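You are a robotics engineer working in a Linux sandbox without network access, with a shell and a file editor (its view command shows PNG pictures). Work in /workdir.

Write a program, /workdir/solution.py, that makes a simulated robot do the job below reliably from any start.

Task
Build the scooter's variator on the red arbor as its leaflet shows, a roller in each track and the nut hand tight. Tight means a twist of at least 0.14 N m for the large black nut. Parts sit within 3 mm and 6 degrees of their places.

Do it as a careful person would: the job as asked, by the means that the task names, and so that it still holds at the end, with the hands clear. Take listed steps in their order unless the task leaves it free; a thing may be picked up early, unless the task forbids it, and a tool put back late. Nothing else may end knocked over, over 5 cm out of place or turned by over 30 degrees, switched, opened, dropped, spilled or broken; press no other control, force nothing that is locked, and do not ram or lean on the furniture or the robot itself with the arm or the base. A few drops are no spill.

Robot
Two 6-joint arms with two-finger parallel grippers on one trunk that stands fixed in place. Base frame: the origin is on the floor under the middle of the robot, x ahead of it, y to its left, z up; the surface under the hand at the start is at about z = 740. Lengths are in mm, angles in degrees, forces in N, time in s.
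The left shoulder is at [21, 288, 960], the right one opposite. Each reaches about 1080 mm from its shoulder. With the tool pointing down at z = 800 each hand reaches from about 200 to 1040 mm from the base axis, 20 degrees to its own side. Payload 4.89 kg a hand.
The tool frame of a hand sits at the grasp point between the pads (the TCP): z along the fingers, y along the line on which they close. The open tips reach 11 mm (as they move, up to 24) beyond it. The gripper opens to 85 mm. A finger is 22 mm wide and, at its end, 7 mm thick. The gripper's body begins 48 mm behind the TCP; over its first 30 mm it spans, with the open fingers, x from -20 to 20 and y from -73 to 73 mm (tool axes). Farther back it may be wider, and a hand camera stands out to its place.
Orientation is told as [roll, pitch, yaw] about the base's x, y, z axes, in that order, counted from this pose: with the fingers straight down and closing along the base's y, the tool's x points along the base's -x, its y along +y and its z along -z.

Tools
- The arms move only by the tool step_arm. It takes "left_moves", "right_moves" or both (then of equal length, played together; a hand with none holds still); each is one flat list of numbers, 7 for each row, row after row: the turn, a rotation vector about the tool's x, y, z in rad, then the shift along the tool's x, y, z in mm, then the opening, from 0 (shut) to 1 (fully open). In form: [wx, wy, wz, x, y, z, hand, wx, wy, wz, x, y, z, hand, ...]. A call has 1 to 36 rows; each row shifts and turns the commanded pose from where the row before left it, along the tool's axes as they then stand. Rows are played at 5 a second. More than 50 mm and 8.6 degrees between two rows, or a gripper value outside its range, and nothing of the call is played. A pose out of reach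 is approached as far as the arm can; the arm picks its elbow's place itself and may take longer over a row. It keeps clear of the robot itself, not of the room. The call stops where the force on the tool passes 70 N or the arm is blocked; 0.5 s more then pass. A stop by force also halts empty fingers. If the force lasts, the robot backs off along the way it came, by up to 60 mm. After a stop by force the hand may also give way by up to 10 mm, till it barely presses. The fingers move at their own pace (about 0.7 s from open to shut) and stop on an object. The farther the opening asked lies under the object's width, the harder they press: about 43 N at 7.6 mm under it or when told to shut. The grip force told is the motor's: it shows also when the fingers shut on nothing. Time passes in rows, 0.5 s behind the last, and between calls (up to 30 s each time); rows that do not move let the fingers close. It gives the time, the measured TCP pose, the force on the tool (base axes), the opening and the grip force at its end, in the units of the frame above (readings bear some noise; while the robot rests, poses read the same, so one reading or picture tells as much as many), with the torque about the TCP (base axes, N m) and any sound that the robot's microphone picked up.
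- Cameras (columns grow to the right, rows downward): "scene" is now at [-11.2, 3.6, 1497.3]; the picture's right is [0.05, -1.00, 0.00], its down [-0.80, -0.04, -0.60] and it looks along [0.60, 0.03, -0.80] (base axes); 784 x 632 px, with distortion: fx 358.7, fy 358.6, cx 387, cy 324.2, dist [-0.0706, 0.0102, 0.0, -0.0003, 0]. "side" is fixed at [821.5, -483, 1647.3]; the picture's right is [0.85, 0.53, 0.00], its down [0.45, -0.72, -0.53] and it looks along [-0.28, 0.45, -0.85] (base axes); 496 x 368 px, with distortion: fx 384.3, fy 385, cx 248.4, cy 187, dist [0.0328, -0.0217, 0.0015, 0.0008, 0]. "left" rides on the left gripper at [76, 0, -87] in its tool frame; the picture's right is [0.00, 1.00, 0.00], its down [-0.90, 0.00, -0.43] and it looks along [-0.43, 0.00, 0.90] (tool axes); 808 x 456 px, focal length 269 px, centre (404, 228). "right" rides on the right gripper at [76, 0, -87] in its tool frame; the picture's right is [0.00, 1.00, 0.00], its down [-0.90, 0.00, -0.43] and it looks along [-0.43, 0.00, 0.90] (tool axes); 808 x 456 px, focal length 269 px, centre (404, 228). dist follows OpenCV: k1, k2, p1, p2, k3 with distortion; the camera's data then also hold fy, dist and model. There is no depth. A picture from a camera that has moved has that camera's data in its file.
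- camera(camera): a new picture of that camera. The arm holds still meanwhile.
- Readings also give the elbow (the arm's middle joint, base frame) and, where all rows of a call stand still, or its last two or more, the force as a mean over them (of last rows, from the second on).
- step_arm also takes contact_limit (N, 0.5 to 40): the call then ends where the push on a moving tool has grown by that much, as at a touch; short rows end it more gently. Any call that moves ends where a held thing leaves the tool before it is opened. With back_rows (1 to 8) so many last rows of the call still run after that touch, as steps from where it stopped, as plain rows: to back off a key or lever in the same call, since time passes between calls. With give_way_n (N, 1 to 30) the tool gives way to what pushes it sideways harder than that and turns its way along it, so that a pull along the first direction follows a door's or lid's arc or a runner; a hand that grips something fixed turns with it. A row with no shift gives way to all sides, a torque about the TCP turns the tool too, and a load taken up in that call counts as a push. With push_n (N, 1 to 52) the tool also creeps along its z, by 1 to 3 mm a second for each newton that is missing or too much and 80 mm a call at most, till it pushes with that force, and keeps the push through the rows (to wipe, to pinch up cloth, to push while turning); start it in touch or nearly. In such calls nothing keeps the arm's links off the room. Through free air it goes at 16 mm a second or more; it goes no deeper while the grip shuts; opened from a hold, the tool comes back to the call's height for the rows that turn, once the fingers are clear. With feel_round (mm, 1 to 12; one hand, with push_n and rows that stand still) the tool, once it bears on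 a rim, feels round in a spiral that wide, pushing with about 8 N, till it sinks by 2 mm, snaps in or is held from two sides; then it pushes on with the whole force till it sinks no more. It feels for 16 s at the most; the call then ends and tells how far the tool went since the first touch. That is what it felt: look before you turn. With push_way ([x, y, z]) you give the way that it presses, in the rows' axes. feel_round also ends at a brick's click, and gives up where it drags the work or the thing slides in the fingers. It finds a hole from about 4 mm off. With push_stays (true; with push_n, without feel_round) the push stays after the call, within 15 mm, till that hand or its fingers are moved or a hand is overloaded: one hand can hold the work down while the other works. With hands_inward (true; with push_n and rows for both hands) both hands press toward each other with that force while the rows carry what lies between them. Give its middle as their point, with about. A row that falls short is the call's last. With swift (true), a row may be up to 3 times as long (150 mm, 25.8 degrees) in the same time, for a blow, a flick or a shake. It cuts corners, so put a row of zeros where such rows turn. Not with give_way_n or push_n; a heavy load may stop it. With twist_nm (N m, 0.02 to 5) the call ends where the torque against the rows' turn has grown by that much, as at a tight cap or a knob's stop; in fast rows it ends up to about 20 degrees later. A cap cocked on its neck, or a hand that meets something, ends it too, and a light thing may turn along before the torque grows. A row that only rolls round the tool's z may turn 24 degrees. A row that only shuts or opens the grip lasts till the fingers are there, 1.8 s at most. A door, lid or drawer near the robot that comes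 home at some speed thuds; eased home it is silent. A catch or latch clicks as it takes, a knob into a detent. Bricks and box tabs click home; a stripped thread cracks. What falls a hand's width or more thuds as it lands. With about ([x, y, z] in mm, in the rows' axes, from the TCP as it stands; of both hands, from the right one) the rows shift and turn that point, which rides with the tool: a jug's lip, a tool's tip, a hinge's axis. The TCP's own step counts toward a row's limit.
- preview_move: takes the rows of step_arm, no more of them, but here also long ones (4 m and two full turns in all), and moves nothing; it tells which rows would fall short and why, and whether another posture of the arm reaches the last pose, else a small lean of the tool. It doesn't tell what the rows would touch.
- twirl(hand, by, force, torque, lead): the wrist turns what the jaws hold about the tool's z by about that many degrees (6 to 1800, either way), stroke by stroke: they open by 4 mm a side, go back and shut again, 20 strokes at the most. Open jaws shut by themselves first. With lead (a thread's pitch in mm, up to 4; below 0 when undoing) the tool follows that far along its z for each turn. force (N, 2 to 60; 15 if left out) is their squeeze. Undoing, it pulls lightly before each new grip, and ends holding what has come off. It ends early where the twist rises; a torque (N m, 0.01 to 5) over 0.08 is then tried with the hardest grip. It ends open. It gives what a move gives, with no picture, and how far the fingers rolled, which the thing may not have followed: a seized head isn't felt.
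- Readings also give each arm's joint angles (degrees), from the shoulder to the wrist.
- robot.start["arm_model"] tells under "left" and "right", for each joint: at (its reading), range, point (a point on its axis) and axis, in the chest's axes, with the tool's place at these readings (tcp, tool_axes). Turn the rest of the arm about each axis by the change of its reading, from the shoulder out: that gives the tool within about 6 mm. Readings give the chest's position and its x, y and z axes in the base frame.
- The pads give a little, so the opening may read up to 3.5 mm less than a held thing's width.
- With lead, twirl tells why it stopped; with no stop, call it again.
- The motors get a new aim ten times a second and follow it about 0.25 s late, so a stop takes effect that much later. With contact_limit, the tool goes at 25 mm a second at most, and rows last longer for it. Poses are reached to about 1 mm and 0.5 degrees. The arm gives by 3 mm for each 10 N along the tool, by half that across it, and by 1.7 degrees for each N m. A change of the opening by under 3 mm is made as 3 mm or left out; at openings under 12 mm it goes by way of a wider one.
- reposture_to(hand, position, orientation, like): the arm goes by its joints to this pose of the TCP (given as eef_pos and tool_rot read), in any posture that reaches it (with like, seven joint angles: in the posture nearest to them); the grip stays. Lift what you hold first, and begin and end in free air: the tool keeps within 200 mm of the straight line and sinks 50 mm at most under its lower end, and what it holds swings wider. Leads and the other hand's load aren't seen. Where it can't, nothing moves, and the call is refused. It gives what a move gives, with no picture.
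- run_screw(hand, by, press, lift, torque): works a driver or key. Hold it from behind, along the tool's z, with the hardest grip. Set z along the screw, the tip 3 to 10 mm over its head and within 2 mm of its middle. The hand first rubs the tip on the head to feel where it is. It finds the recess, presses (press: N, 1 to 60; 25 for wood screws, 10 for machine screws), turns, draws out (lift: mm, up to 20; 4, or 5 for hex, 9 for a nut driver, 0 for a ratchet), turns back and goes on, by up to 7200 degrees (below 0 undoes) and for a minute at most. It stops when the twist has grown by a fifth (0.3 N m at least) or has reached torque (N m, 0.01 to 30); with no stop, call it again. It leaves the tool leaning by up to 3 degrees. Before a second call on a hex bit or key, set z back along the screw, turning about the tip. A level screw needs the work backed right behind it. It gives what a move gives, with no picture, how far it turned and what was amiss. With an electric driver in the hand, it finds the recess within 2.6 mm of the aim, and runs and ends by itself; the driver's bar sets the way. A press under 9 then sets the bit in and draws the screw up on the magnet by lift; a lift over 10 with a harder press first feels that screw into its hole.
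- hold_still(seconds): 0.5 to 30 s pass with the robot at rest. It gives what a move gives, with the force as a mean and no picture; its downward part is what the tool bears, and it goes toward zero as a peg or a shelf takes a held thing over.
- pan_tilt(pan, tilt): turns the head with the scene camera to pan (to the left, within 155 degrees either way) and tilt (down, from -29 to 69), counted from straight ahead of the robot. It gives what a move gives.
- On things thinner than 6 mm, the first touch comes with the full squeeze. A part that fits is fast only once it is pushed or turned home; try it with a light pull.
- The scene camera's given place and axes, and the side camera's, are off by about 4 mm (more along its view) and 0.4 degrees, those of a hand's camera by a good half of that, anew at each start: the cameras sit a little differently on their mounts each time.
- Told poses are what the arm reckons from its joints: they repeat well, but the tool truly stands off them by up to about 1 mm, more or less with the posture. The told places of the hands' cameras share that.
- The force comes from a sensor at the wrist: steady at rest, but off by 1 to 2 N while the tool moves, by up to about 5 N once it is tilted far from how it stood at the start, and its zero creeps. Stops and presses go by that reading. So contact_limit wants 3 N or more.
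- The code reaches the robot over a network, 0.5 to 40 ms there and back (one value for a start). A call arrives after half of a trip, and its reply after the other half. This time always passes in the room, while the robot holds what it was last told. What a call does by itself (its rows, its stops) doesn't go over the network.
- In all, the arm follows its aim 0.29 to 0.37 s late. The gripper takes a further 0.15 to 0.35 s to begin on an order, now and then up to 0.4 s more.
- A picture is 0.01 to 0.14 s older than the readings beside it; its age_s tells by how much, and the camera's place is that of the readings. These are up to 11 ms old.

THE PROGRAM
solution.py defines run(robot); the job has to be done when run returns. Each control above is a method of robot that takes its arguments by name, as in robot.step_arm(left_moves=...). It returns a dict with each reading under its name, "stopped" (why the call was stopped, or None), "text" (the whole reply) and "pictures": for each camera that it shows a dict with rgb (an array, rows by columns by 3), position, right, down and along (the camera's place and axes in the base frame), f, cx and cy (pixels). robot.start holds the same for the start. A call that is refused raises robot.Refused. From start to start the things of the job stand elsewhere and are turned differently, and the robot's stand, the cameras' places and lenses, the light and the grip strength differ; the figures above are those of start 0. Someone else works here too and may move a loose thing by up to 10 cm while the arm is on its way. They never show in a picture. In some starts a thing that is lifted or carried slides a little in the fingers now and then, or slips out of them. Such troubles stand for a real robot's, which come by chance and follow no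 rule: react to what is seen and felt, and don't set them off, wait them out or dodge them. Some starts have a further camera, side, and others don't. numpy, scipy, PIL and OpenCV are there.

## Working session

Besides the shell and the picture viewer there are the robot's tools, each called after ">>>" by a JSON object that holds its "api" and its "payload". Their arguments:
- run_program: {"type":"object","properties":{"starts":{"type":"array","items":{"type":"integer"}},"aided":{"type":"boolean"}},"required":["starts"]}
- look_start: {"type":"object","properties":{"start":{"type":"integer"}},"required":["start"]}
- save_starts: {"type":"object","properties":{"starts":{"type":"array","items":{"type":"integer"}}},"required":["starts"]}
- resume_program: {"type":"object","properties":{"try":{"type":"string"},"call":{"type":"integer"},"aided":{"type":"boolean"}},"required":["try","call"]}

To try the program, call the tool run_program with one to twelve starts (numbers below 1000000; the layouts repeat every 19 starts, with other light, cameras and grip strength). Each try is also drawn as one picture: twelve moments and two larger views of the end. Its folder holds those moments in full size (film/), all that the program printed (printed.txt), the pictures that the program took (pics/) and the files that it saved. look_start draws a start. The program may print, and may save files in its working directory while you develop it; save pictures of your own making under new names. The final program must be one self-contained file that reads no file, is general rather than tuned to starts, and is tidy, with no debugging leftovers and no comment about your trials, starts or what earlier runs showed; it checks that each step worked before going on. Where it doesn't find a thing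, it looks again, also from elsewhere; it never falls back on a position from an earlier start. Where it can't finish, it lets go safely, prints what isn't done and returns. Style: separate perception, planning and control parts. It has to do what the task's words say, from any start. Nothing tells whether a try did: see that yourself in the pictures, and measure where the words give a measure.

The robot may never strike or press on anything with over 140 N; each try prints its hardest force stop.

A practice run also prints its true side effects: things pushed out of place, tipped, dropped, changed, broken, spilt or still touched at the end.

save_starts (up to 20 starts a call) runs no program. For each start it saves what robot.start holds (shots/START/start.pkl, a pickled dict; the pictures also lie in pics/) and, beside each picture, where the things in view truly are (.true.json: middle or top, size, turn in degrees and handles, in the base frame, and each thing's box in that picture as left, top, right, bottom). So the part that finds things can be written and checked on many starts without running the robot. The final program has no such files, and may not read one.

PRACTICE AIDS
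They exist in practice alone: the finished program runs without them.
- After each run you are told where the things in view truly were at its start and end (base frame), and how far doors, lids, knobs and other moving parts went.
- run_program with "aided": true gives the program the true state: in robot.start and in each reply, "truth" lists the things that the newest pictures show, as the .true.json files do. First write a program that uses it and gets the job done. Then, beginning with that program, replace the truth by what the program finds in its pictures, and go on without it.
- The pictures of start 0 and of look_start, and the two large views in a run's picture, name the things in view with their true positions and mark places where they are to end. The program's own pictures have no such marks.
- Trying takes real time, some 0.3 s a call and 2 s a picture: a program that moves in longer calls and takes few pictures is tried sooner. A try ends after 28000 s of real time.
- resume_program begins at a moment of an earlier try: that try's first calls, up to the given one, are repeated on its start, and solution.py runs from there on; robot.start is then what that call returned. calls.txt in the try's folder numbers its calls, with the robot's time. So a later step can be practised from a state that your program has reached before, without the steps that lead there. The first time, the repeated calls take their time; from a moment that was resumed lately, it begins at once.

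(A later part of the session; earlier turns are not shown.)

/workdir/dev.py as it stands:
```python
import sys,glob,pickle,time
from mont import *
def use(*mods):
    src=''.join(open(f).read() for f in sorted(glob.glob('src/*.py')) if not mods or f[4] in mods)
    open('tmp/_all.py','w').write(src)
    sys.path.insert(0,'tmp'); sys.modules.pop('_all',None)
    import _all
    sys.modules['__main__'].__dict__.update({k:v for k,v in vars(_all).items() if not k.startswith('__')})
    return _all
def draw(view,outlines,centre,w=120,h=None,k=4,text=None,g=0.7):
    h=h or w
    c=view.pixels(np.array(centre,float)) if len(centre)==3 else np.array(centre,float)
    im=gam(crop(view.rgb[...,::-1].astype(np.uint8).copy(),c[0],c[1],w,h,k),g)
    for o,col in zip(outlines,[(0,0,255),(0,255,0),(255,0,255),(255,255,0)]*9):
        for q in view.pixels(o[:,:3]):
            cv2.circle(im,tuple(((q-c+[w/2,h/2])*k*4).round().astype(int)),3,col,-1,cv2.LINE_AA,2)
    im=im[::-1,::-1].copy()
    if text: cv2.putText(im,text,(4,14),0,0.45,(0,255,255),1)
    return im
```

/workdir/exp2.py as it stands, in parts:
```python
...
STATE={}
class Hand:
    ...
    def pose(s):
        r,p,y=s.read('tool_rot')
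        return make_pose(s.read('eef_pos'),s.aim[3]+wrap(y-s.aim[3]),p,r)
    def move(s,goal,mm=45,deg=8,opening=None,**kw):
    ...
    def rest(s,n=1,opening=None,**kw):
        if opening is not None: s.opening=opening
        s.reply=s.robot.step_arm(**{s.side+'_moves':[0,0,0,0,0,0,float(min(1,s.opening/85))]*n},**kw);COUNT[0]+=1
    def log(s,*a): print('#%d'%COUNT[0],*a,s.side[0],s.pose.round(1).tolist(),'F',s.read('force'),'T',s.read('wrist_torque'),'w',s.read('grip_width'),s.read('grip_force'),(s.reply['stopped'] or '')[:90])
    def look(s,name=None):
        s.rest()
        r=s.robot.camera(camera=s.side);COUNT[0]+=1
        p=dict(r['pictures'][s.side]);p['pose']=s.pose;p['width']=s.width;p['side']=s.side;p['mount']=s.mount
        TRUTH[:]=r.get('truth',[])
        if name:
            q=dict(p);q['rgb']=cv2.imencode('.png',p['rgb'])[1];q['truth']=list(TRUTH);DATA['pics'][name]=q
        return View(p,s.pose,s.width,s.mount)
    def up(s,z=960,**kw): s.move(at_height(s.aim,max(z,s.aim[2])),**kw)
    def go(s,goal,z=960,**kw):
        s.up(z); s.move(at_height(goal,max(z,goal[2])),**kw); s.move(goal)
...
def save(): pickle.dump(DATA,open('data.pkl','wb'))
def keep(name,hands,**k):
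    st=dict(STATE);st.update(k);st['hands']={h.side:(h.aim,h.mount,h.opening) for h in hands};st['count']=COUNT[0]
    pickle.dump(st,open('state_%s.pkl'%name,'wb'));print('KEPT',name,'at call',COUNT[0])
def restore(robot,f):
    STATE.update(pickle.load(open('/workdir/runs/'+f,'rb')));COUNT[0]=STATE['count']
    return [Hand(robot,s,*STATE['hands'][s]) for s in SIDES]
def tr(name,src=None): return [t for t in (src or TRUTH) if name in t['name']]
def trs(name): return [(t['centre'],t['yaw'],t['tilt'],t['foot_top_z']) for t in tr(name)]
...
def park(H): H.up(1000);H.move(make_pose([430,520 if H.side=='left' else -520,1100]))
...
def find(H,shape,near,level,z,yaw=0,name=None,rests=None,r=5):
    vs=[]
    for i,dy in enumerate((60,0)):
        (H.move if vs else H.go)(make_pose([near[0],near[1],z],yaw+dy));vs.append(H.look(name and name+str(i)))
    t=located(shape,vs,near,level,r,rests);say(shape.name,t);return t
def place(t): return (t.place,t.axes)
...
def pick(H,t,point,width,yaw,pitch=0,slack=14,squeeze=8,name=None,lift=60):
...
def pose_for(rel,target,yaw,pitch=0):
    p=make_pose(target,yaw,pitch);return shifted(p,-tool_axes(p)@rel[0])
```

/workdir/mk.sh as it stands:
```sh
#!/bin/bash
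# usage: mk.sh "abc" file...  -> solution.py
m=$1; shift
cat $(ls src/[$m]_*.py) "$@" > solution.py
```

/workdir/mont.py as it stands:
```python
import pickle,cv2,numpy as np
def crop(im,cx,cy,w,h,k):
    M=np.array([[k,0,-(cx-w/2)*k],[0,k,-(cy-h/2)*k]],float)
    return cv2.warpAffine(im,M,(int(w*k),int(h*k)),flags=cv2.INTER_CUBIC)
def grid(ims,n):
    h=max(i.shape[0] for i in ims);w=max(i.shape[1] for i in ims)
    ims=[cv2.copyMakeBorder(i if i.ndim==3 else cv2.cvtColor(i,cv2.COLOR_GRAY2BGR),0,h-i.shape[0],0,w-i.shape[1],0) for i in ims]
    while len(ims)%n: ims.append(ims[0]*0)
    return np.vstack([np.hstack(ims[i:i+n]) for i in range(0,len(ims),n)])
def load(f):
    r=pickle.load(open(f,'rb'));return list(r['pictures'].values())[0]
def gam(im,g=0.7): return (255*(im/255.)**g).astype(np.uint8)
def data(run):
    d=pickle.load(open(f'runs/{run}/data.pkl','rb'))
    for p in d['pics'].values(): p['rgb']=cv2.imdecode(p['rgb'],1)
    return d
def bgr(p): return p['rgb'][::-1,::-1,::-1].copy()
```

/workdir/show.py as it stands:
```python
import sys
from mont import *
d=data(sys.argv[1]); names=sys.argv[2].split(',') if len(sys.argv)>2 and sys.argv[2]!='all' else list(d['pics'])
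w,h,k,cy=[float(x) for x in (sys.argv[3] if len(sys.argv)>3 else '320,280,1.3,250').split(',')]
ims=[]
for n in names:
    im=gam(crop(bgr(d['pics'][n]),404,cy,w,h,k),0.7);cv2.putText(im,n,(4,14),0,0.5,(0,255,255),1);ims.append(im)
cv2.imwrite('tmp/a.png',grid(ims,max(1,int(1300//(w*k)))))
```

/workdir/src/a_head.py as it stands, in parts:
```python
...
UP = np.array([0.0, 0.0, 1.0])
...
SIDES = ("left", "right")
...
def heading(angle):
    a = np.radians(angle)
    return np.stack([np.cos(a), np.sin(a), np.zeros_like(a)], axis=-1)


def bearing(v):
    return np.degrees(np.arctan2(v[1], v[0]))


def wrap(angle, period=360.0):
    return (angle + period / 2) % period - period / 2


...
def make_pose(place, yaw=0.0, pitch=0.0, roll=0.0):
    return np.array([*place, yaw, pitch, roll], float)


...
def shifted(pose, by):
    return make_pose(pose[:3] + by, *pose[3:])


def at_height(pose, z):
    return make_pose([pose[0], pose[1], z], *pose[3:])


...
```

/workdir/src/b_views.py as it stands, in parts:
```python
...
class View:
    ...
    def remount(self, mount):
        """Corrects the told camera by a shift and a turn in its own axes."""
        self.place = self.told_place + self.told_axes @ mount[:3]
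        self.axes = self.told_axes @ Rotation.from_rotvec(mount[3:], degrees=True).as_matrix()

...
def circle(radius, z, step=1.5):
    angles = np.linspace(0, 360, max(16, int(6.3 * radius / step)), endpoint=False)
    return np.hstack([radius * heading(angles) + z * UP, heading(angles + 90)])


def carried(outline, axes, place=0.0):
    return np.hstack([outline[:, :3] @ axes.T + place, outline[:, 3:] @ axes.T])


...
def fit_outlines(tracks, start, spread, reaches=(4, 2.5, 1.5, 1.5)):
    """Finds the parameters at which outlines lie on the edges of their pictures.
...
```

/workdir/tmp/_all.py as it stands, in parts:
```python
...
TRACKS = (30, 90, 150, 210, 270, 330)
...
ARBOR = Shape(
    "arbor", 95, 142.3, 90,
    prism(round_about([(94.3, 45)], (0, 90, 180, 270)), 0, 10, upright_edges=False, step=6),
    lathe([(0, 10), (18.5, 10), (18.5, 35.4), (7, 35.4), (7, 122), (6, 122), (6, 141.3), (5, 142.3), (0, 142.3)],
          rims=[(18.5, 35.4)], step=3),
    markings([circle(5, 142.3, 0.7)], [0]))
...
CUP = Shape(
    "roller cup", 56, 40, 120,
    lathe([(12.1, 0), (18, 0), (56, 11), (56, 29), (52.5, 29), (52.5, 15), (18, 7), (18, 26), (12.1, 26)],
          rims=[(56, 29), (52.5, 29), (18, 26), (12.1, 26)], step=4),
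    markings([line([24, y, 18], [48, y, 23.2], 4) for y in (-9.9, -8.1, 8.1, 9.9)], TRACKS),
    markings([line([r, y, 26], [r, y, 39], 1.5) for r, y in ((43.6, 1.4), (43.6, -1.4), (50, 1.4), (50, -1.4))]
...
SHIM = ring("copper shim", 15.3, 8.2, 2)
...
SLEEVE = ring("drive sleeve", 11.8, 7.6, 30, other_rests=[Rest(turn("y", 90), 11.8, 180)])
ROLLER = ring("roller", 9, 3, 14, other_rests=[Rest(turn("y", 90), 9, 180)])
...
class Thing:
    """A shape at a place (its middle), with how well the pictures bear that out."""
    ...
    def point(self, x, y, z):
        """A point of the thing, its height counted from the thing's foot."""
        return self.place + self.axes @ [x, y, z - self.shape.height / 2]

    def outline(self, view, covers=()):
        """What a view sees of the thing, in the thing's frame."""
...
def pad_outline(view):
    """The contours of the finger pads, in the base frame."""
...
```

View /workdir/tmp/a.png

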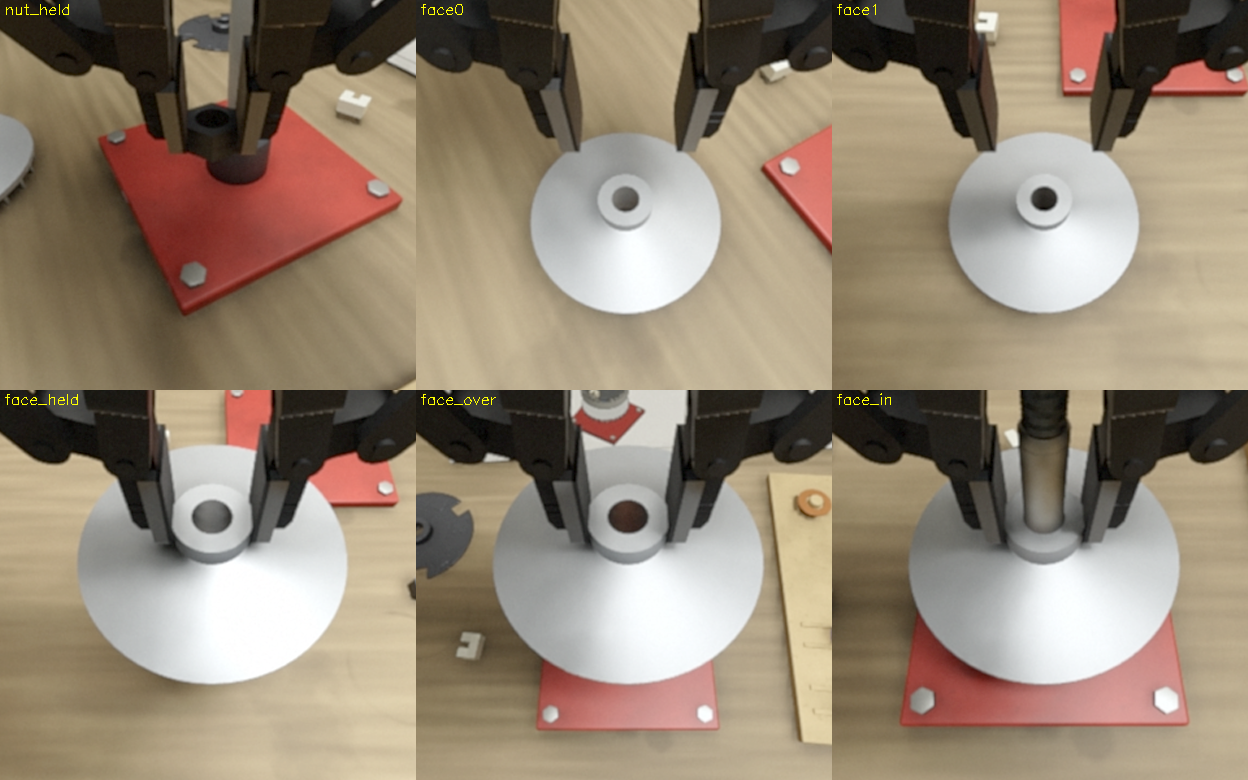

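```bash
cd /workdir
cat >> exp2.py <<'EOF'
def thread(H,rel2,c,h,zend,yaw=0,name=None):
    g=pose_for(rel2,[c[0],c[1],882.3+h/2+6],yaw)
    H.go(g,z=g[2]+20);H.move(at_height(g,zend),mm=4,contact_limit=5);H.log('ins')
    if name: H.look(name)
    return g
EOF
cat > e1.py <<'EOF'
def run(robot):
    L,R=restore(robot,'008_start0/state_face.pkl')
    aL=Thing(ARBOR,*STATE['arbor']['left']);c=aL.point(0,0,0)
    cR=Thing(ARBOR,*STATE['arbor']['right']).point(0,0,0)
    L.move(at_height(L.aim,836),mm=4,contact_limit=5);L.log('ins')
    L.rest(3,44);print(L.reply['text'][-100:] if 0 else [k for k in L.reply if 'left' not in k and 'right' not in k]);L.up(920);L.look('face_on');print(trs('face'))
    park(L)
    s=find(R,SHIM,[719,-186],758.7,830,name='shim')
    rel,rel2=pick(R,s,s.point(0,0,-2),31,0,name='shim_held',squeeze=4)
    thread(R,rel2,cR,2,836,name='shim_in');R.rest(3,42);R.up(920);R.look('shim_on');print(trs('shim'))
    s=find(R,SLEEVE,[719,-81],740,830,name='sleeve',rests=SLEEVE.rests[:1])
    rel,rel2=pick(R,s,s.point(0,0,12),24,0,name='sleeve_held')
    thread(R,rel2,cR,30,836,name='sleeve_in');R.rest(3,36);R.up(920);R.look('sleeve_on');print(trs('sleeve'))
    park(R)
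    t=find(L,CUP,[426,348],740,860,name='cup')
    STATE['cup']=place(t);keep('cup',[L,R])
    yaw=wrap(t.yaw+30+90,60)
    rel,rel2=pick(L,t,t.point(0,0,22.6),36,yaw,name='cup_held',slack=10,lift=100)
    save()
EOF
./mk.sh abc exp2.py e1.py
```

```text
(no output)
```

>>> {"api": "resume_program", "payload": {"try": "008_start0", "call": 72, "aided": true}}

```text
start 0: the program ran to its end; ended at 206 s after 83 calls; force stops 0; side effects: va sheave is still touched; picture: runs/009_start0/film.png
truly, at the start (base frame, mm): vaned pulley face middle [429.0, 74.0, 757.0], turned -81.0 degrees; ribbed roller cup middle [426.0, 348.0, 760.0], turned 135.0 degrees; notched ramp plate middle [696.0, 192.0, 746.0], turned 163.0 degrees; starter gear middle [843.0, 303.0, 745.0], turned 98.0 degrees; wide copper shim middle [719.0, -186.0, 760.0], turned -94.0 degrees; steel drive sleeve middle [719.0, -81.0, 755.0], turned 23.0 degrees; gold washer middle [711.0, -289.0, 760.0], turned -94.0 degrees; blue roller weight middle [542.0, -177.0, 759.0], turned -4.0 degrees; blue roller weight middle [536.0, -247.0, 759.0], turned -4.0 degrees; blue roller weight middle [531.0, -317.0, 759.0], turned -4.0 degrees; blue roller weight middle [592.0, -181.0, 759.0], turned -4.0 degrees; blue roller weight middle [586.0, -251.0, 759.0], turned -4.0 degrees; blue roller weight middle [581.0, -321.0, 759.0], turned -4.0 degrees; cream slide piece middle [584.0, 117.0, 749.0], turned 85.0 degrees; cream slide piece middle [671.0, -226.0, 759.0], turned -50.0 degrees; cream slide piece middle [699.0, 6.0, 749.0], turned 27.0 degrees
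truly, at the end (base frame, mm): vaned pulley face middle [592.0, -8.0, 793.0], turned -68.0 degrees; ribbed roller cup middle [426.0, 349.0, 859.0], turned 134.0 degrees; notched ramp plate middle [696.0, 192.0, 746.0], turned 163.0 degrees; starter gear middle [843.0, 303.0, 745.0], turned 98.0 degrees; wide copper shim middle [591.0, -8.0, 811.0], turned -104.0 degrees; steel drive sleeve middle [591.0, -8.0, 827.0], turned 21.0 degrees; gold washer middle [711.0, -289.0, 760.0], turned -94.0 degrees; blue roller weight middle [542.0, -177.0, 759.0], turned -4.0 degrees; blue roller weight middle [536.0, -247.0, 759.0], turned -4.0 degrees; blue roller weight middle [531.0, -317.0, 759.0], turned -4.0 degrees; blue roller weight middle [592.0, -181.0, 759.0], turned -4.0 degrees; blue roller weight middle [586.0, -251.0, 759.0], turned -4.0 degrees; blue roller weight middle [581.0, -321.0, 759.0], turned -4.0 degrees; cream slide piece middle [584.0, 117.0, 749.0], turned 85.0 degrees; cream slide piece middle [671.0, -226.0, 759.0], turned -50.0 degrees; cream slide piece middle [699.0, 6.0, 749.0], turned 27.0 degrees
#73 ins l [592.4, -8.4, 835.1, 0.1, -0.1, 0.2] F [-1.1, 0.3, -1.6] T [-0.05, -0.09, 0.02] w 28.9 36.5 
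['stopped', 'text', 'clock', 'chest position', 'chest axes', 'head pan, tilt', 'truth', 'pictures']
[([592.0, -8.0, 793.0], -68.0, 0, [776.0, 810.0])]
copper shim foot [719.24, -185.71, 758.59] yaw -3.3 tilt 0.1 sup 0.69
#92 down r [720.4, -185.6, 780.9, -0.2, -0.3, -0.2] F [1.1, 0.2, 0.6] T [-0.03, 0.13, 0.0] w 45.1 0.0 
#93 shut r [720.4, -185.6, 780.9, -0.2, -0.3, -0.2] F [1.0, -0.4, 1.1] T [0.06, 0.12, 0.0] w 30.7 20.8 
#95 lifted r [719.9, -185.8, 840.5, -0.3, -0.3, -0.2] F [0.6, 0.3, 0.3] T [-0.05, 0.1, -0.01] w 30.7 21.0 
held [ 1.27 -0.04 21.31] [ 1.1  -0.05 21.33] axis [-0.005 -0.001 -1.   ] sup 0.62 [([719.0, -186.0, 820.0], -95.0, 0, [819.0, 821.0])]
#101 ins r [593.1, -7.2, 882.7, -0.2, -0.3, -0.2] F [0.7, 0.2, 0.2] T [-0.04, 0.1, -0.02] w 30.7 21.7 stopped in row 9 (right hand): the force on the tool changed by as much as was asked; the 
[([591.0, -8.0, 811.0], -104.0, 0, [810.0, 812.0])]
drive sleeve foot [718.29, -80.89, 740.2] yaw -5.0 tilt 0.2 sup 0.66
#120 down r [719.1, -80.9, 776.8, 0.1, -0.1, -0.1] F [1.1, 0.4, 0.0] T [-0.04, 0.16, 0.02] w 38.1 0.2 
#121 shut r [719.1, -80.9, 776.8, 0.1, -0.1, -0.1] F [1.3, 0.7, 0.5] T [-0.1, 0.16, 0.01] w 21.8 25.3 
#123 lifted r [719.3, -81.0, 836.2, 0.1, -0.1, -0.1] F [0.8, 0.6, -1.0] T [-0.09, 0.11, -0.01] w 21.8 25.0 
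held [8.20e-01 1.00e-02 2.16e+01] [ 1.03  0.35 21.52] axis [-0.009 -0.012 -1.   ] sup 0.41 [([719.0, -81.0, 815.0], 23.0, 0, [800.0, 830.0])]
#129 ins r [592.5, -8.0, 885.0, 0.1, -0.1, -0.1] F [0.2, -0.3, -1.3] T [-0.01, 0.17, -0.03] w 21.8 25.6 stopped in row 12 (right hand): the force on the tool changed by as much as was asked; the
[([591.0, -8.0, 827.0], 21.0, 0, [812.0, 842.0])]
roller cup foot [425.99, 347.54, 739.43] yaw 44.8 tilt 0.1 sup 0.64
KEPT cup at call 145
#150 down l [426.8, 348.5, 784.7, -15.0, -0.3, 0.1] F [0.4, 0.4, 0.3] T [-0.05, 0.06, 0.02] w 44.4 0.0 
#151 shut l [426.9, 348.2, 785.8, -14.9, -0.1, 0.2] F [0.1, -0.7, 3.2] T [-0.1, 0.14, 0.02] w 35.1 33.4 
#153 lifted l [426.4, 348.4, 884.4, -15.0, -0.1, 0.4] F [-0.1, 0.2, -3.3] T [-0.03, -0.02, 0.0] w 35.1 33.2 
held [ 0.74 -0.95 26.37] [ 0.8  -0.32 26.47] axis [-0.002  0.003 -1.   ] sup 0.75 [([426.0, 349.0, 859.0], 134.0, 0, [838.0, 879.0])]
```

```bash
cd /workdir && cat runs/009_start0/printed.txt; python3 show.py 009_start0 face_on,shim1,shim_held,shim_in,shim_on,sleeve_held,sleeve_in,sleeve_on,cup_held 320,260,1.3,240
```

```text
#73 ins l [592.4, -8.4, 835.1, 0.1, -0.1, 0.2] F [-1.1, 0.3, -1.6] T [-0.05, -0.09, 0.02] w 28.9 36.5 
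['stopped', 'text', 'clock', 'chest position', 'chest axes', 'head pan, tilt', 'truth', 'pictures']
[([592.0, -8.0, 793.0], -68.0, 0, [776.0, 810.0])]
copper shim foot [719.24, -185.71, 758.59] yaw -3.3 tilt 0.1 sup 0.69
#92 down r [720.4, -185.6, 780.9, -0.2, -0.3, -0.2] F [1.1, 0.2, 0.6] T [-0.03, 0.13, 0.0] w 45.1 0.0 
#93 shut r [720.4, -185.6, 780.9, -0.2, -0.3, -0.2] F [1.0, -0.4, 1.1] T [0.06, 0.12, 0.0] w 30.7 20.8 
#95 lifted r [719.9, -185.8, 840.5, -0.3, -0.3, -0.2] F [0.6, 0.3, 0.3] T [-0.05, 0.1, -0.01] w 30.7 21.0 
held [ 1.27 -0.04 21.31] [ 1.1  -0.05 21.33] axis [-0.005 -0.001 -1.   ] sup 0.62 [([719.0, -186.0, 820.0], -95.0, 0, [819.0, 821.0])]
#101 ins r [593.1, -7.2, 882.7, -0.2, -0.3, -0.2] F [0.7, 0.2, 0.2] T [-0.04, 0.1, -0.02] w 30.7 21.7 stopped in row 9 (right hand): the force on the tool changed by as much as was asked; the 
[([591.0, -8.0, 811.0], -104.0, 0, [810.0, 812.0])]
drive sleeve foot [718.29, -80.89, 740.2] yaw -5.0 tilt 0.2 sup 0.66
#120 down r [719.1, -80.9, 776.8, 0.1, -0.1, -0.1] F [1.1, 0.4, 0.0] T [-0.04, 0.16, 0.02] w 38.1 0.2 
#121 shut r [719.1, -80.9, 776.8, 0.1, -0.1, -0.1] F [1.3, 0.7, 0.5] T [-0.1, 0.16, 0.01] w 21.8 25.3 
#123 lifted r [719.3, -81.0, 836.2, 0.1, -0.1, -0.1] F [0.8, 0.6, -1.0] T [-0.09, 0.11, -0.01] w 21.8 25.0 
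held [8.20e-01 1.00e-02 2.16e+01] [ 1.03  0.35 21.52] axis [-0.009 -0.012 -1.   ] sup 0.41 [([719.0, -81.0, 815.0], 23.0, 0, [800.0, 830.0])]
#129 ins r [592.5, -8.0, 885.0, 0.1, -0.1, -0.1] F [0.2, -0.3, -1.3] T [-0.01, 0.17, -0.03] w 21.8 25.6 stopped in row 12 (right hand): the force on the tool changed by as much as was asked; the
[([591.0, -8.0, 827.0], 21.0, 0, [812.0, 842.0])]
roller cup foot [425.99, 347.54, 739.43] yaw 44.8 tilt 0.1 sup 0.64
KEPT cup at call 145
#150 down l [426.8, 348.5, 784.7, -15.0, -0.3, 0.1] F [0.4, 0.4, 0.3] T [-0.05, 0.06, 0.02] w 44.4 0.0 
#151 shut l [426.9, 348.2, 785.8, -14.9, -0.1, 0.2] F [0.1, -0.7, 3.2] T [-0.1, 0.14, 0.02] w 35.1 33.4 
#153 lifted l [426.4, 348.4, 884.4, -15.0, -0.1, 0.4] F [-0.1, 0.2, -3.3] T [-0.03, -0.02, 0.0] w 35.1 33.2 
held [ 0.74 -0.95 26.37] [ 0.8  -0.32 26.47] axis [-0.002  0.003 -1.   ] sup 0.75 [([426.0, 349.0, 859.0], 134.0, 0, [838.0, 879.0])]
```

View /workdir/tmp/a.png

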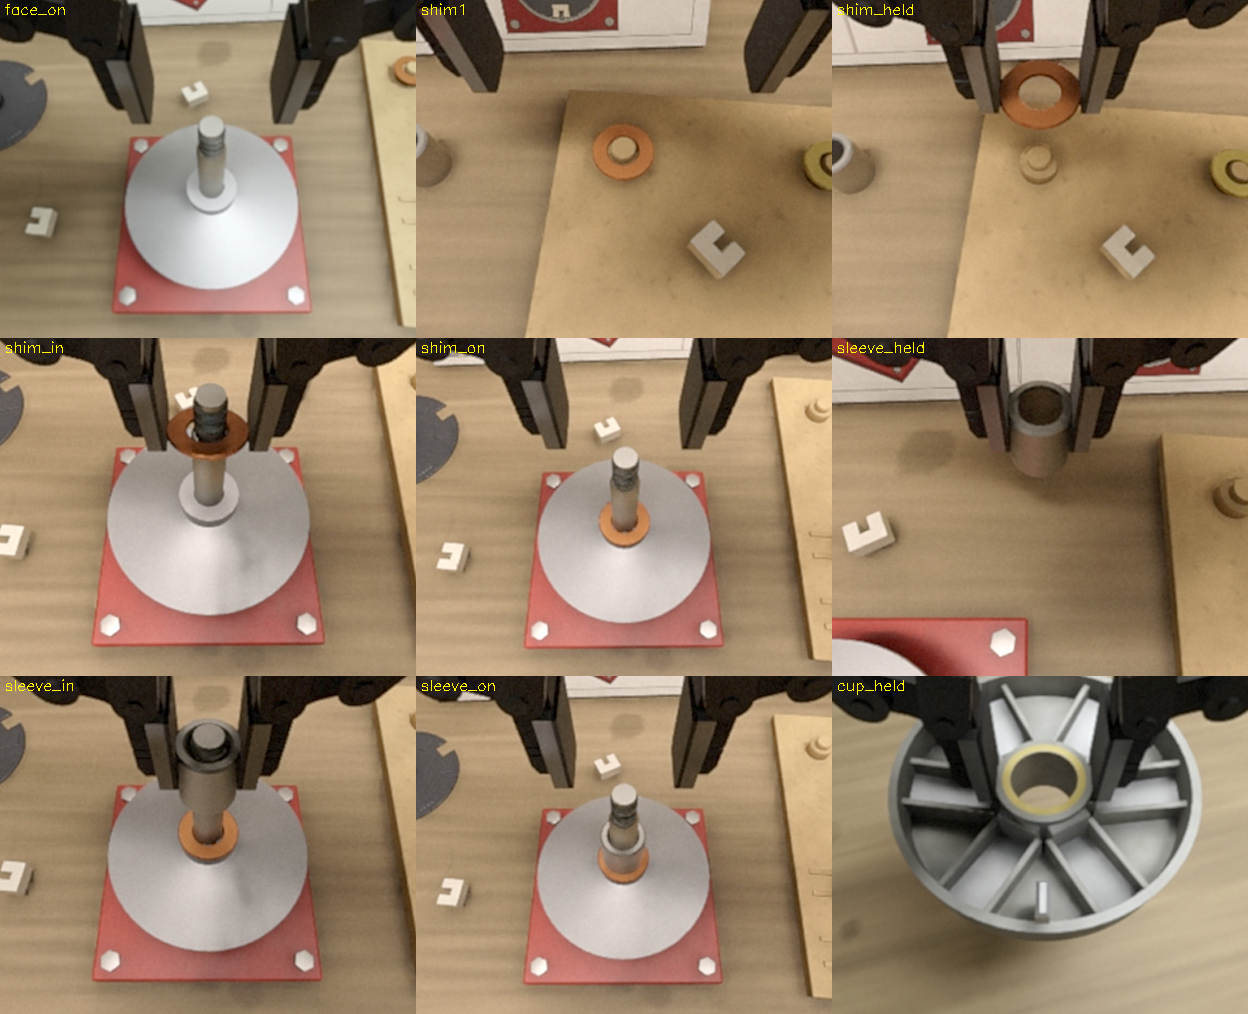

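```bash
cd /workdir && cat >> dev.py <<'EOF'
def views(run):
    d=data(run);V=sys.modules['_all'].View
    class D(dict):
        def __missing__(s,n):
            p=d['pics'][n];s[n]=V(p,p['pose'],p['width'],p.get('mount',np.zeros(6)));s[n].truth=p.get('truth');return s[n]
    r=D();r.names=list(d['pics']);r.d=d;return r
def state(f): return pickle.load(open('runs/'+f,'rb'))
def out(t,v,covers=()): return sys.modules['_all'].carried(t.outline(v,covers),t.axes,t.place)
def write(ims,n=3,f='a'): cv2.imwrite('tmp/%s.png'%f,grid(ims,n))
EOF
cat > t7.py <<'EOF'
from dev import *
use('a','b','c')
V=views('007_start0');S=state('007_start0/state_cal.pkl')
ims=[]
for side in SIDES:
    a=Thing(ARBOR,*S['arbor'][side]);m=S['hands'][side][1]
    for y in (0,-120,110):
        v=V['arbor_%s_%d'%(side,y)];v.remount(m)
        o=circle(5,0,.7)
        tip=a.point(0,0,142.3)
        q=fit_outlines(lambda p:[(v,lambda q:carried(o,np.eye(3),tip+[*q,0]))],[0,0],[2,2],(3,2,1.5));print(side,y,tip.round(2),q.round(2),v.pose.round(1))
        ims.append(draw(v,[out(a,v),pad_outline(v)],tip-[0,0,20],250,200,1.7))
write(ims)
EOF
python3 t7.py
```

```text
left 0 [591.12  -7.93 882.39] [-0.17 -0.21] [583.2  -4.2 904.9   0.    0.    0. ]
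left -120 [591.12  -7.93 882.39] [ 0.05 -0.11] [ 5.837e+02 -3.700e+00  9.047e+02 -1.200e+02 -1.000e-01 -2.000e-01]
left 110 [591.12  -7.93 882.39] [-0.   -0.09] [ 5.834e+02 -4.000e+00  9.050e+02  1.100e+02 -1.000e-01  1.000e-01]
right 0 [591.03  -8.25 882.01] [-0.11  0.18] [ 5.828e+02 -4.000e+00  9.051e+02  0.000e+00  0.000e+00  1.000e-01]
right -120 [591.03  -8.25 882.01] [-0.1  0.1] [ 5.830e+02 -3.900e+00  9.055e+02 -1.200e+02 -1.000e-01  0.000e+00]
right 110 [591.03  -8.25 882.01] [-0.01 -0.13] [ 5.829e+02 -4.300e+00  9.052e+02  1.100e+02 -2.000e-01 -1.000e-01]
```

View /workdir/tmp/a.png

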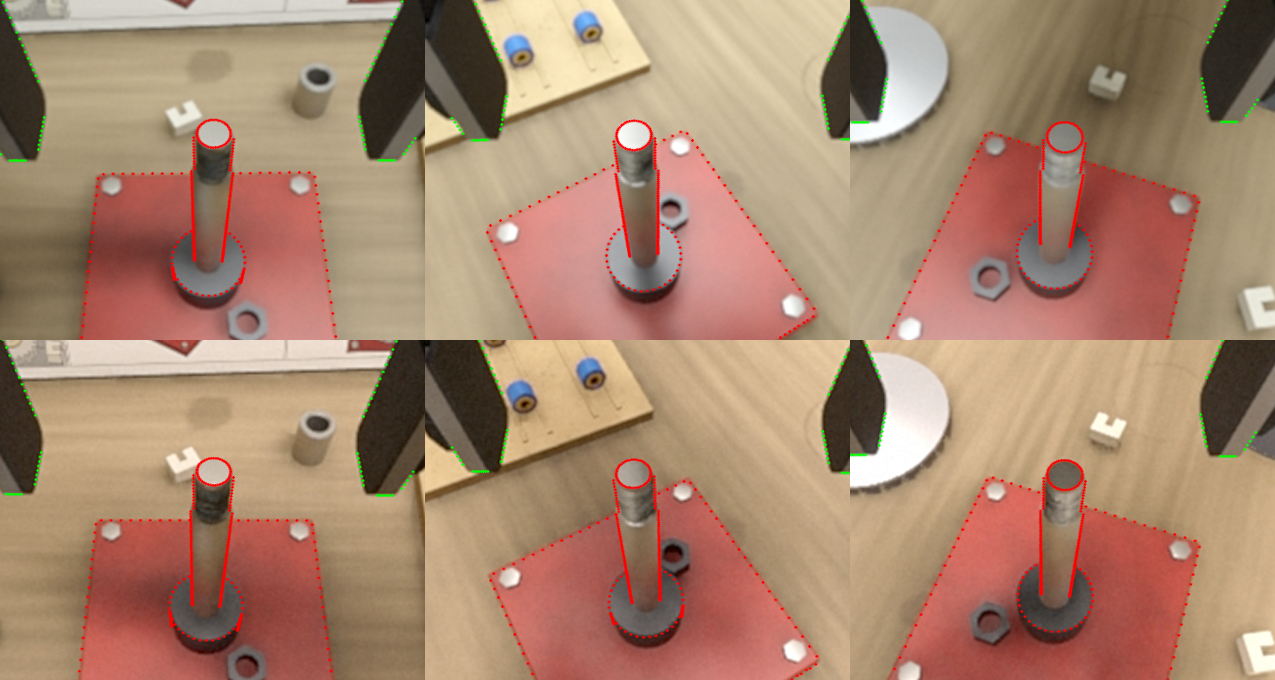

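```bash
cd /workdir && cat > e1.py <<'EOF'
def run(robot):
    L,R=restore(robot,'009_start0/state_cup.pkl')
    c=Thing(ARBOR,*STATE['arbor']['left']).point(0,0,142.3)
    cR=Thing(ARBOR,*STATE['arbor']['right']).point(0,0,142.3)
    t=Thing(CUP,*STATE['cup'])
    yaw=wrap(t.yaw+30+90,60)
    rel,rel2=pick(L,t,t.point(0,0,23.2),36,yaw,name='cup_held',slack=10,lift=100)
    thread(L,rel2,c,40,855,name='cup_in');print(trs('cup'))
    L.rest(3,46);L.up(920);L.look('cup_on');print(trs('cup'))
    park(L)
    cup=find(R,CUP,cR,812,910,name='cupR')
    STATE['cupR']=place(cup);keep('rollers',[L,R])
    for k,(x,y) in enumerate([(542,-177),(536,-247),(531,-317),(592,-181),(586,-251),(581,-321)]):
        r=find(R,ROLLER,[x,y],750,820,name='roller%d_'%k,rests=ROLLER.rests[1:])
        yaw=wrap(bearing(r.axes[:,2])+90,180)
        rel,rel2=pick(R,r,r.place+UP*(-1 if k<3 else 2),14,yaw,name='roller_held%d'%k,lift=30)
        a=cup.yaw+TRACKS[k]
        yaw=wrap(a+180)
        if yaw<-140: yaw+=180
        g=pose_for(rel2,[*(cR[:2]+(30 if k%2 else 36)*heading(a)[:2]),812+19],yaw)
        R.go(shifted(g,UP*20),z=920);R.move(shifted(g,-UP*2),mm=2,contact_limit=4);R.log('put',g[2].round(1));R.look('roller_in%d'%k)
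        R.rest(3,19);R.log('open');R.up(920)
        print([(np.hypot(*(np.array(t['centre'][:2])-cR[:2])).round(1),t['centre'][2],t['yaw'],t['tilt']) for t in tr('roller w') if t['centre'][2]>800])
    R.go(make_pose([*cR[:2],910]));R.look('rollers_on')
    keep('plate',[L,R])
    save()
EOF
./mk.sh abc exp2.py e1.py
```

```text
(no output)
```

>>> {"api": "resume_program", "payload": {"try": "009_start0", "call": 145, "aided": true}}

```text
start 0: the program ran to its end; ended at 432 s after 191 calls; force stops 0; side effects: none; picture: runs/010_start0/film.png
truly, at the start (base frame, mm): vaned pulley face middle [429.0, 74.0, 757.0], turned -81.0 degrees; ribbed roller cup middle [426.0, 348.0, 760.0], turned 135.0 degrees; notched ramp plate middle [696.0, 192.0, 746.0], turned 163.0 degrees; starter gear middle [843.0, 303.0, 745.0], turned 98.0 degrees; wide copper shim middle [719.0, -186.0, 760.0], turned -94.0 degrees; steel drive sleeve middle [719.0, -81.0, 755.0], turned 23.0 degrees; gold washer middle [711.0, -289.0, 760.0], turned -94.0 degrees; blue roller weight middle [542.0, -177.0, 759.0], turned -4.0 degrees; blue roller weight middle [536.0, -247.0, 759.0], turned -4.0 degrees; blue roller weight middle [531.0, -317.0, 759.0], turned -4.0 degrees; blue roller weight middle [592.0, -181.0, 759.0], turned -4.0 degrees; blue roller weight middle [586.0, -251.0, 759.0], turned -4.0 degrees; blue roller weight middle [581.0, -321.0, 759.0], turned -4.0 degrees; cream slide piece middle [584.0, 117.0, 749.0], turned 85.0 degrees; cream slide piece middle [671.0, -226.0, 759.0], turned -50.0 degrees; cream slide piece middle [699.0, 6.0, 749.0], turned 27.0 degrees
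truly, at the end (base frame, mm): vaned pulley face middle [592.0, -8.0, 793.0], turned -68.0 degrees; ribbed roller cup middle [592.0, -8.0, 831.0], turned 132.0 degrees; notched ramp plate middle [696.0, 192.0, 746.0], turned 163.0 degrees; starter gear middle [843.0, 303.0, 745.0], turned 98.0 degrees; wide copper shim middle [592.0, -8.0, 811.0], turned -105.0 degrees; steel drive sleeve middle [591.0, -8.0, 827.0], turned 29.0 degrees; gold washer middle [711.0, -289.0, 760.0], turned -94.0 degrees; blue roller weight middle [601.0, 20.0, 831.0], turned 72.0 degrees; blue roller weight middle [573.0, 14.0, 831.0], turned 132.0 degrees; blue roller weight middle [564.0, -15.0, 831.0], turned -168.0 degrees; blue roller weight middle [582.0, -35.0, 834.0], turned -13.0 degrees; blue roller weight middle [593.0, -151.0, 758.0], turned 25.0 degrees; blue roller weight middle [621.0, -3.0, 834.0], turned 133.0 degrees; cream slide piece middle [584.0, 117.0, 749.0], turned 85.0 degrees; cream slide piece middle [671.0, -226.0, 759.0], turned -50.0 degrees; cream slide piece middle [699.0, 6.0, 749.0], turned 27.0 degrees
24 -0.56 26.46] [ 0.64 -0.62 26.51] axis [ 0.012  1.    -0.005] sup 0.60 [([590.0, -9.0, 831.0], 137.0, 0, [811.0, 852.0])]
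#275 put 857.5 r [587.1, -36.6, 866.1, 83.7, 0.0, -0.2] F [0.8, 0.9, 0.9] T [0.0, 0.08, -0.03] w 14.1 29.7 stopped in row 8 (right hand): the force on the tool changed by as much as was asked; the 
#278 open r [587.1, -36.7, 866.1, 83.7, 0.0, -0.2] F [0.8, 0.4, -0.1] T [-0.04, 0.11, -0.04] w 18.9 0.0 
[(np.float64(27.7), 831.0, 77.0, 90), (np.float64(28.5), 831.0, 136.0, 90), (np.float64(29.7), 831.0, -163.0, 90), (np.float64(28.9), 840.0, 74.0, 91)]
roller foot [585.56, -258.14, 758.21] yaw 84.6 tilt 90.0 sup 0.57
#292 down r [586.6, -250.5, 783.9, -5.4, -0.1, -0.2] F [0.9, 0.3, -0.3] T [-0.03, 0.14, 0.0] w 28.1 0.0 
#293 shut r [586.6, -250.5, 783.9, -5.4, -0.1, -0.2] F [0.9, 0.7, -0.5] T [-0.09, 0.13, -0.01] w 14.1 29.1 
#295 lifted r [586.3, -250.5, 813.9, -5.4, -0.1, -0.2] F [0.7, 0.3, -1.4] T [-0.03, 0.11, -0.02] w 14.1 30.2 
held [ 0.36 -0.61 25.68] [ 0.85 -0.69 25.64] axis [ 0.005  1.    -0.003] sup 0.66 [([590.0, -9.0, 831.0], 138.0, 0, [811.0, 852.0])]
#301 put 856.6 r [620.0, -29.1, 854.6, 143.8, 0.1, 0.2] F [1.5, 1.9, 1.5] T [-0.16, 0.11, -0.02] w 5.9 0.4 
#304 open r [619.1, -29.1, 854.7, 143.8, 0.1, 0.1] F [0.8, 1.8, 1.0] T [-0.08, 0.06, -0.03] w 18.9 0.0 
[(np.float64(28.1), 831.0, 74.0, 90), (np.float64(28.5), 830.0, 134.0, 90), (np.float64(29.4), 831.0, -166.0, 90), (np.float64(30.1), 834.0, -12.0, 136)]
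roller foot [580.21, -327.57, 757.82] yaw 84.6 tilt 89.9 sup 0.60
#318 down r [580.6, -320.7, 783.8, -5.8, 0.2, -0.1] F [0.5, 1.3, 0.1] T [-0.16, 0.09, -0.01] w 28.1 0.0 
#319 shut r [580.6, -320.8, 783.8, -5.8, 0.2, -0.1] F [0.6, 1.0, 0.4] T [-0.14, 0.08, -0.01] w 14.1 29.4 
#321 lifted r [580.1, -320.5, 813.9, -5.8, 0.2, -0.1] F [0.6, 0.1, -0.6] T [-0.01, 0.11, -0.05] w 14.1 29.1 
held [-0.34  0.27 25.97] [ 0.04  0.26 25.9 ] axis [ 0.016  1.    -0.002] sup 0.57 [([590.0, -9.0, 831.0], 132.0, 0, [811.0, 852.0])]
#327 put 856.9 r [619.6, 4.8, 873.5, 23.7, -0.3, 0.1] F [0.4, 0.8, -1.4] T [-0.1, 0.06, -0.01] w 14.1 29.3 stopped in row 5 (right hand): the force on the tool changed by as much as was asked; the 
#330 open r [618.6, 4.6, 873.7, 23.7, 0.2, 0.3] F [0.6, 0.6, -0.4] T [-0.07, 0.08, -0.03] w 18.9 0.1 
[(np.float64(30.0), 831.0, 72.0, 90), (np.float64(28.6), 831.0, 132.0, 90), (np.float64(27.9), 831.0, -168.0, 90), (np.float64(28.2), 834.0, -13.0, 136), (np.float64(30.9), 849.0, 25.0, 90)]
KEPT plate at call 336
```

```bash
cd /workdir && head -32 runs/010_start0/printed.txt | sed 's/np.float64//g' | cut -c1-190; python3 show.py 010_start0 cup_in,cup_on,roller0_1,roller_held0,roller_in0,roller_in1,roller_in2,roller_in3,roller_held4,roller_in4,roller_in5,rollers_on 250,200,1.7,250
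```

```text
#150 down l [426.8, 348.6, 785.3, -15.0, -0.3, 0.1] F [0.3, 0.4, 0.3] T [-0.05, 0.04, 0.03] w 44.4 0.0 
#151 shut l [426.8, 348.6, 785.7, -15.0, -0.3, 0.0] F [-0.5, -0.1, 3.7] T [0.08, 0.0, 0.01] w 35.1 33.4 
#153 lifted l [426.5, 348.5, 885.3, -15.0, -0.3, 0.0] F [-0.3, 0.1, -2.7] T [0.0, -0.03, 0.0] w 34.4 31.4 
held [ 0.63 -1.22 26.27] [ 0.43 -0.15 26.76] axis [ 0.003  0.003 -1.   ] sup 0.57 [([426.0, 349.0, 859.0], 129.0, 1, [839.0, 880.0])]
#159 ins l [592.8, -7.7, 857.6, -0.2, 0.0, 0.2] F [-0.2, 0.4, -2.4] T [-0.06, -0.05, 0.02] w 34.4 30.6 stopped in row 20 (left hand): the force on the tool changed by as much as was asked; t
[([592.0, -8.0, 831.0], 143.0, 0, [811.0, 851.0])]
[([592.0, -8.0, 832.0], 144.0, 0, [812.0, 852.0])]
roller cup foot [592.38, -7.7, 811.11] yaw 53.9 tilt 0.1 sup 0.58
KEPT rollers at call 175
roller foot [540.93, -184.37, 758.14] yaw 84.2 tilt 89.9 sup 0.56
#188 down r [542.0, -177.3, 781.1, -5.3, 0.1, -0.3] F [0.5, 0.5, 0.6] T [-0.06, 0.09, 0.01] w 27.8 0.1 
#189 shut r [542.0, -177.3, 781.1, -5.3, 0.1, -0.3] F [0.7, 0.4, 0.5] T [-0.06, 0.12, 0.01] w 14.1 32.8 
#191 lifted r [541.5, -177.5, 811.1, -5.3, 0.1, -0.3] F [1.0, 0.6, -0.6] T [-0.08, 0.15, -0.03] w 14.1 32.2 
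held [ 3.300e-01 -2.000e-02  2.295e+01] [-2.300e-01 -2.000e-02  2.297e+01] axis [-0.002  1.    -0.006] sup 0.46 [([592.0, -8.0, 832.0], 144.0, 0, [812.0, 852.0])]
#197 put 854.0 r [595.1, 28.5, 856.8, -95.9, -0.1, 0.0] F [0.6, 0.1, 0.8] T [-0.02, 0.14, 0.0] w 14.1 32.3 stopped in row 11 (right hand): the force on the tool changed by as much as was ask
#200 open r [594.3, 28.5, 856.7, -95.9, 0.0, 0.1] F [0.2, -0.1, 0.5] T [-0.07, 0.1, -0.01] w 18.9 0.1 
[((37.5), 835.0, -98.0, 90)]
roller foot [535.75, -253.64, 758.86] yaw 87.7 tilt 90.0 sup 0.53
#214 down r [536.1, -246.1, 781.3, -2.1, 0.0, -0.3] F [0.7, 0.3, -0.2] T [-0.05, 0.1, 0.02] w 28.1 0.1 
#215 shut r [536.1, -246.1, 781.3, -2.1, 0.0, -0.3] F [0.8, 0.4, -0.1] T [-0.06, 0.11, 0.02] w 14.1 30.0 
#217 lifted r [535.6, -246.3, 811.2, -2.1, 0.0, -0.3] F [0.7, 0.4, -0.7] T [-0.05, 0.11, -0.03] w 14.1 30.5 
held [ 0.04 -0.43 22.44] [-0.88 -0.43 22.45] axis [-0.007  1.    -0.006] sup 0.44 [([592.0, -9.0, 831.0], 142.0, 0, [811.0, 852.0])]
#223 put 853.5 r [565.9, 10.8, 855.5, -36.0, 0.0, -0.1] F [1.0, 0.3, 0.9] T [-0.11, 0.13, 0.0] w 14.1 30.3 stopped in row 11 (right hand): the force on the tool changed by as much as was ask
#226 open r [566.1, 10.6, 855.9, -36.0, 0.0, -0.2] F [1.2, 0.5, 0.5] T [-0.13, 0.16, 0.02] w 18.9 0.1 
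[((29.4), 830.0, 81.0, 87), ((30.2), 834.0, -28.0, 90)]
roller foot [530.84, -323.79, 757.96] yaw 85.0 tilt 89.9 sup 0.58
#240 down r [531.8, -316.5, 780.5, -4.9, -0.2, -0.2] F [0.8, 0.5, -0.4] T [-0.07, 0.15, 0.0] w 28.1 0.1 
#241 shut r [531.8, -316.5, 780.5, -4.9, -0.2, -0.2] F [0.6, 0.3, -0.3] T [-0.04, 0.11, 0.0] w 14.1 29.5 
#243 lifted r [531.6, -316.5, 810.6, -4.9, -0.2, -0.2] F [0.5, 0.5, -1.0] T [-0.06, 0.09, -0.02] w 14.1 29.4 
held [ 0.38 -0.26 22.53] [ 0.16 -0.27 22.49] axis [-0.001  1.    -0.004] sup 0.41 [([590.0, -9.0, 831.0], 141.0, 0, [811.0, 852.0])]
#249 put 853.5 r [558.5, -21.4, 856.8, 23.8, -0.2, 0.0] F [0.6, 0.2, 1.0] T [-0.01, 0.07, -0.01] w 14.1 29.4 stopped in row 12 (right hand): the force on the tool changed by as much as was a
#252 open r [558.6, -21.5, 857.0, 23.8, -0.2, 0.0] F [1.2, -0.2, 0.5] T [-0.02, 0.07, -0.01] w 18.9 0.1 
```

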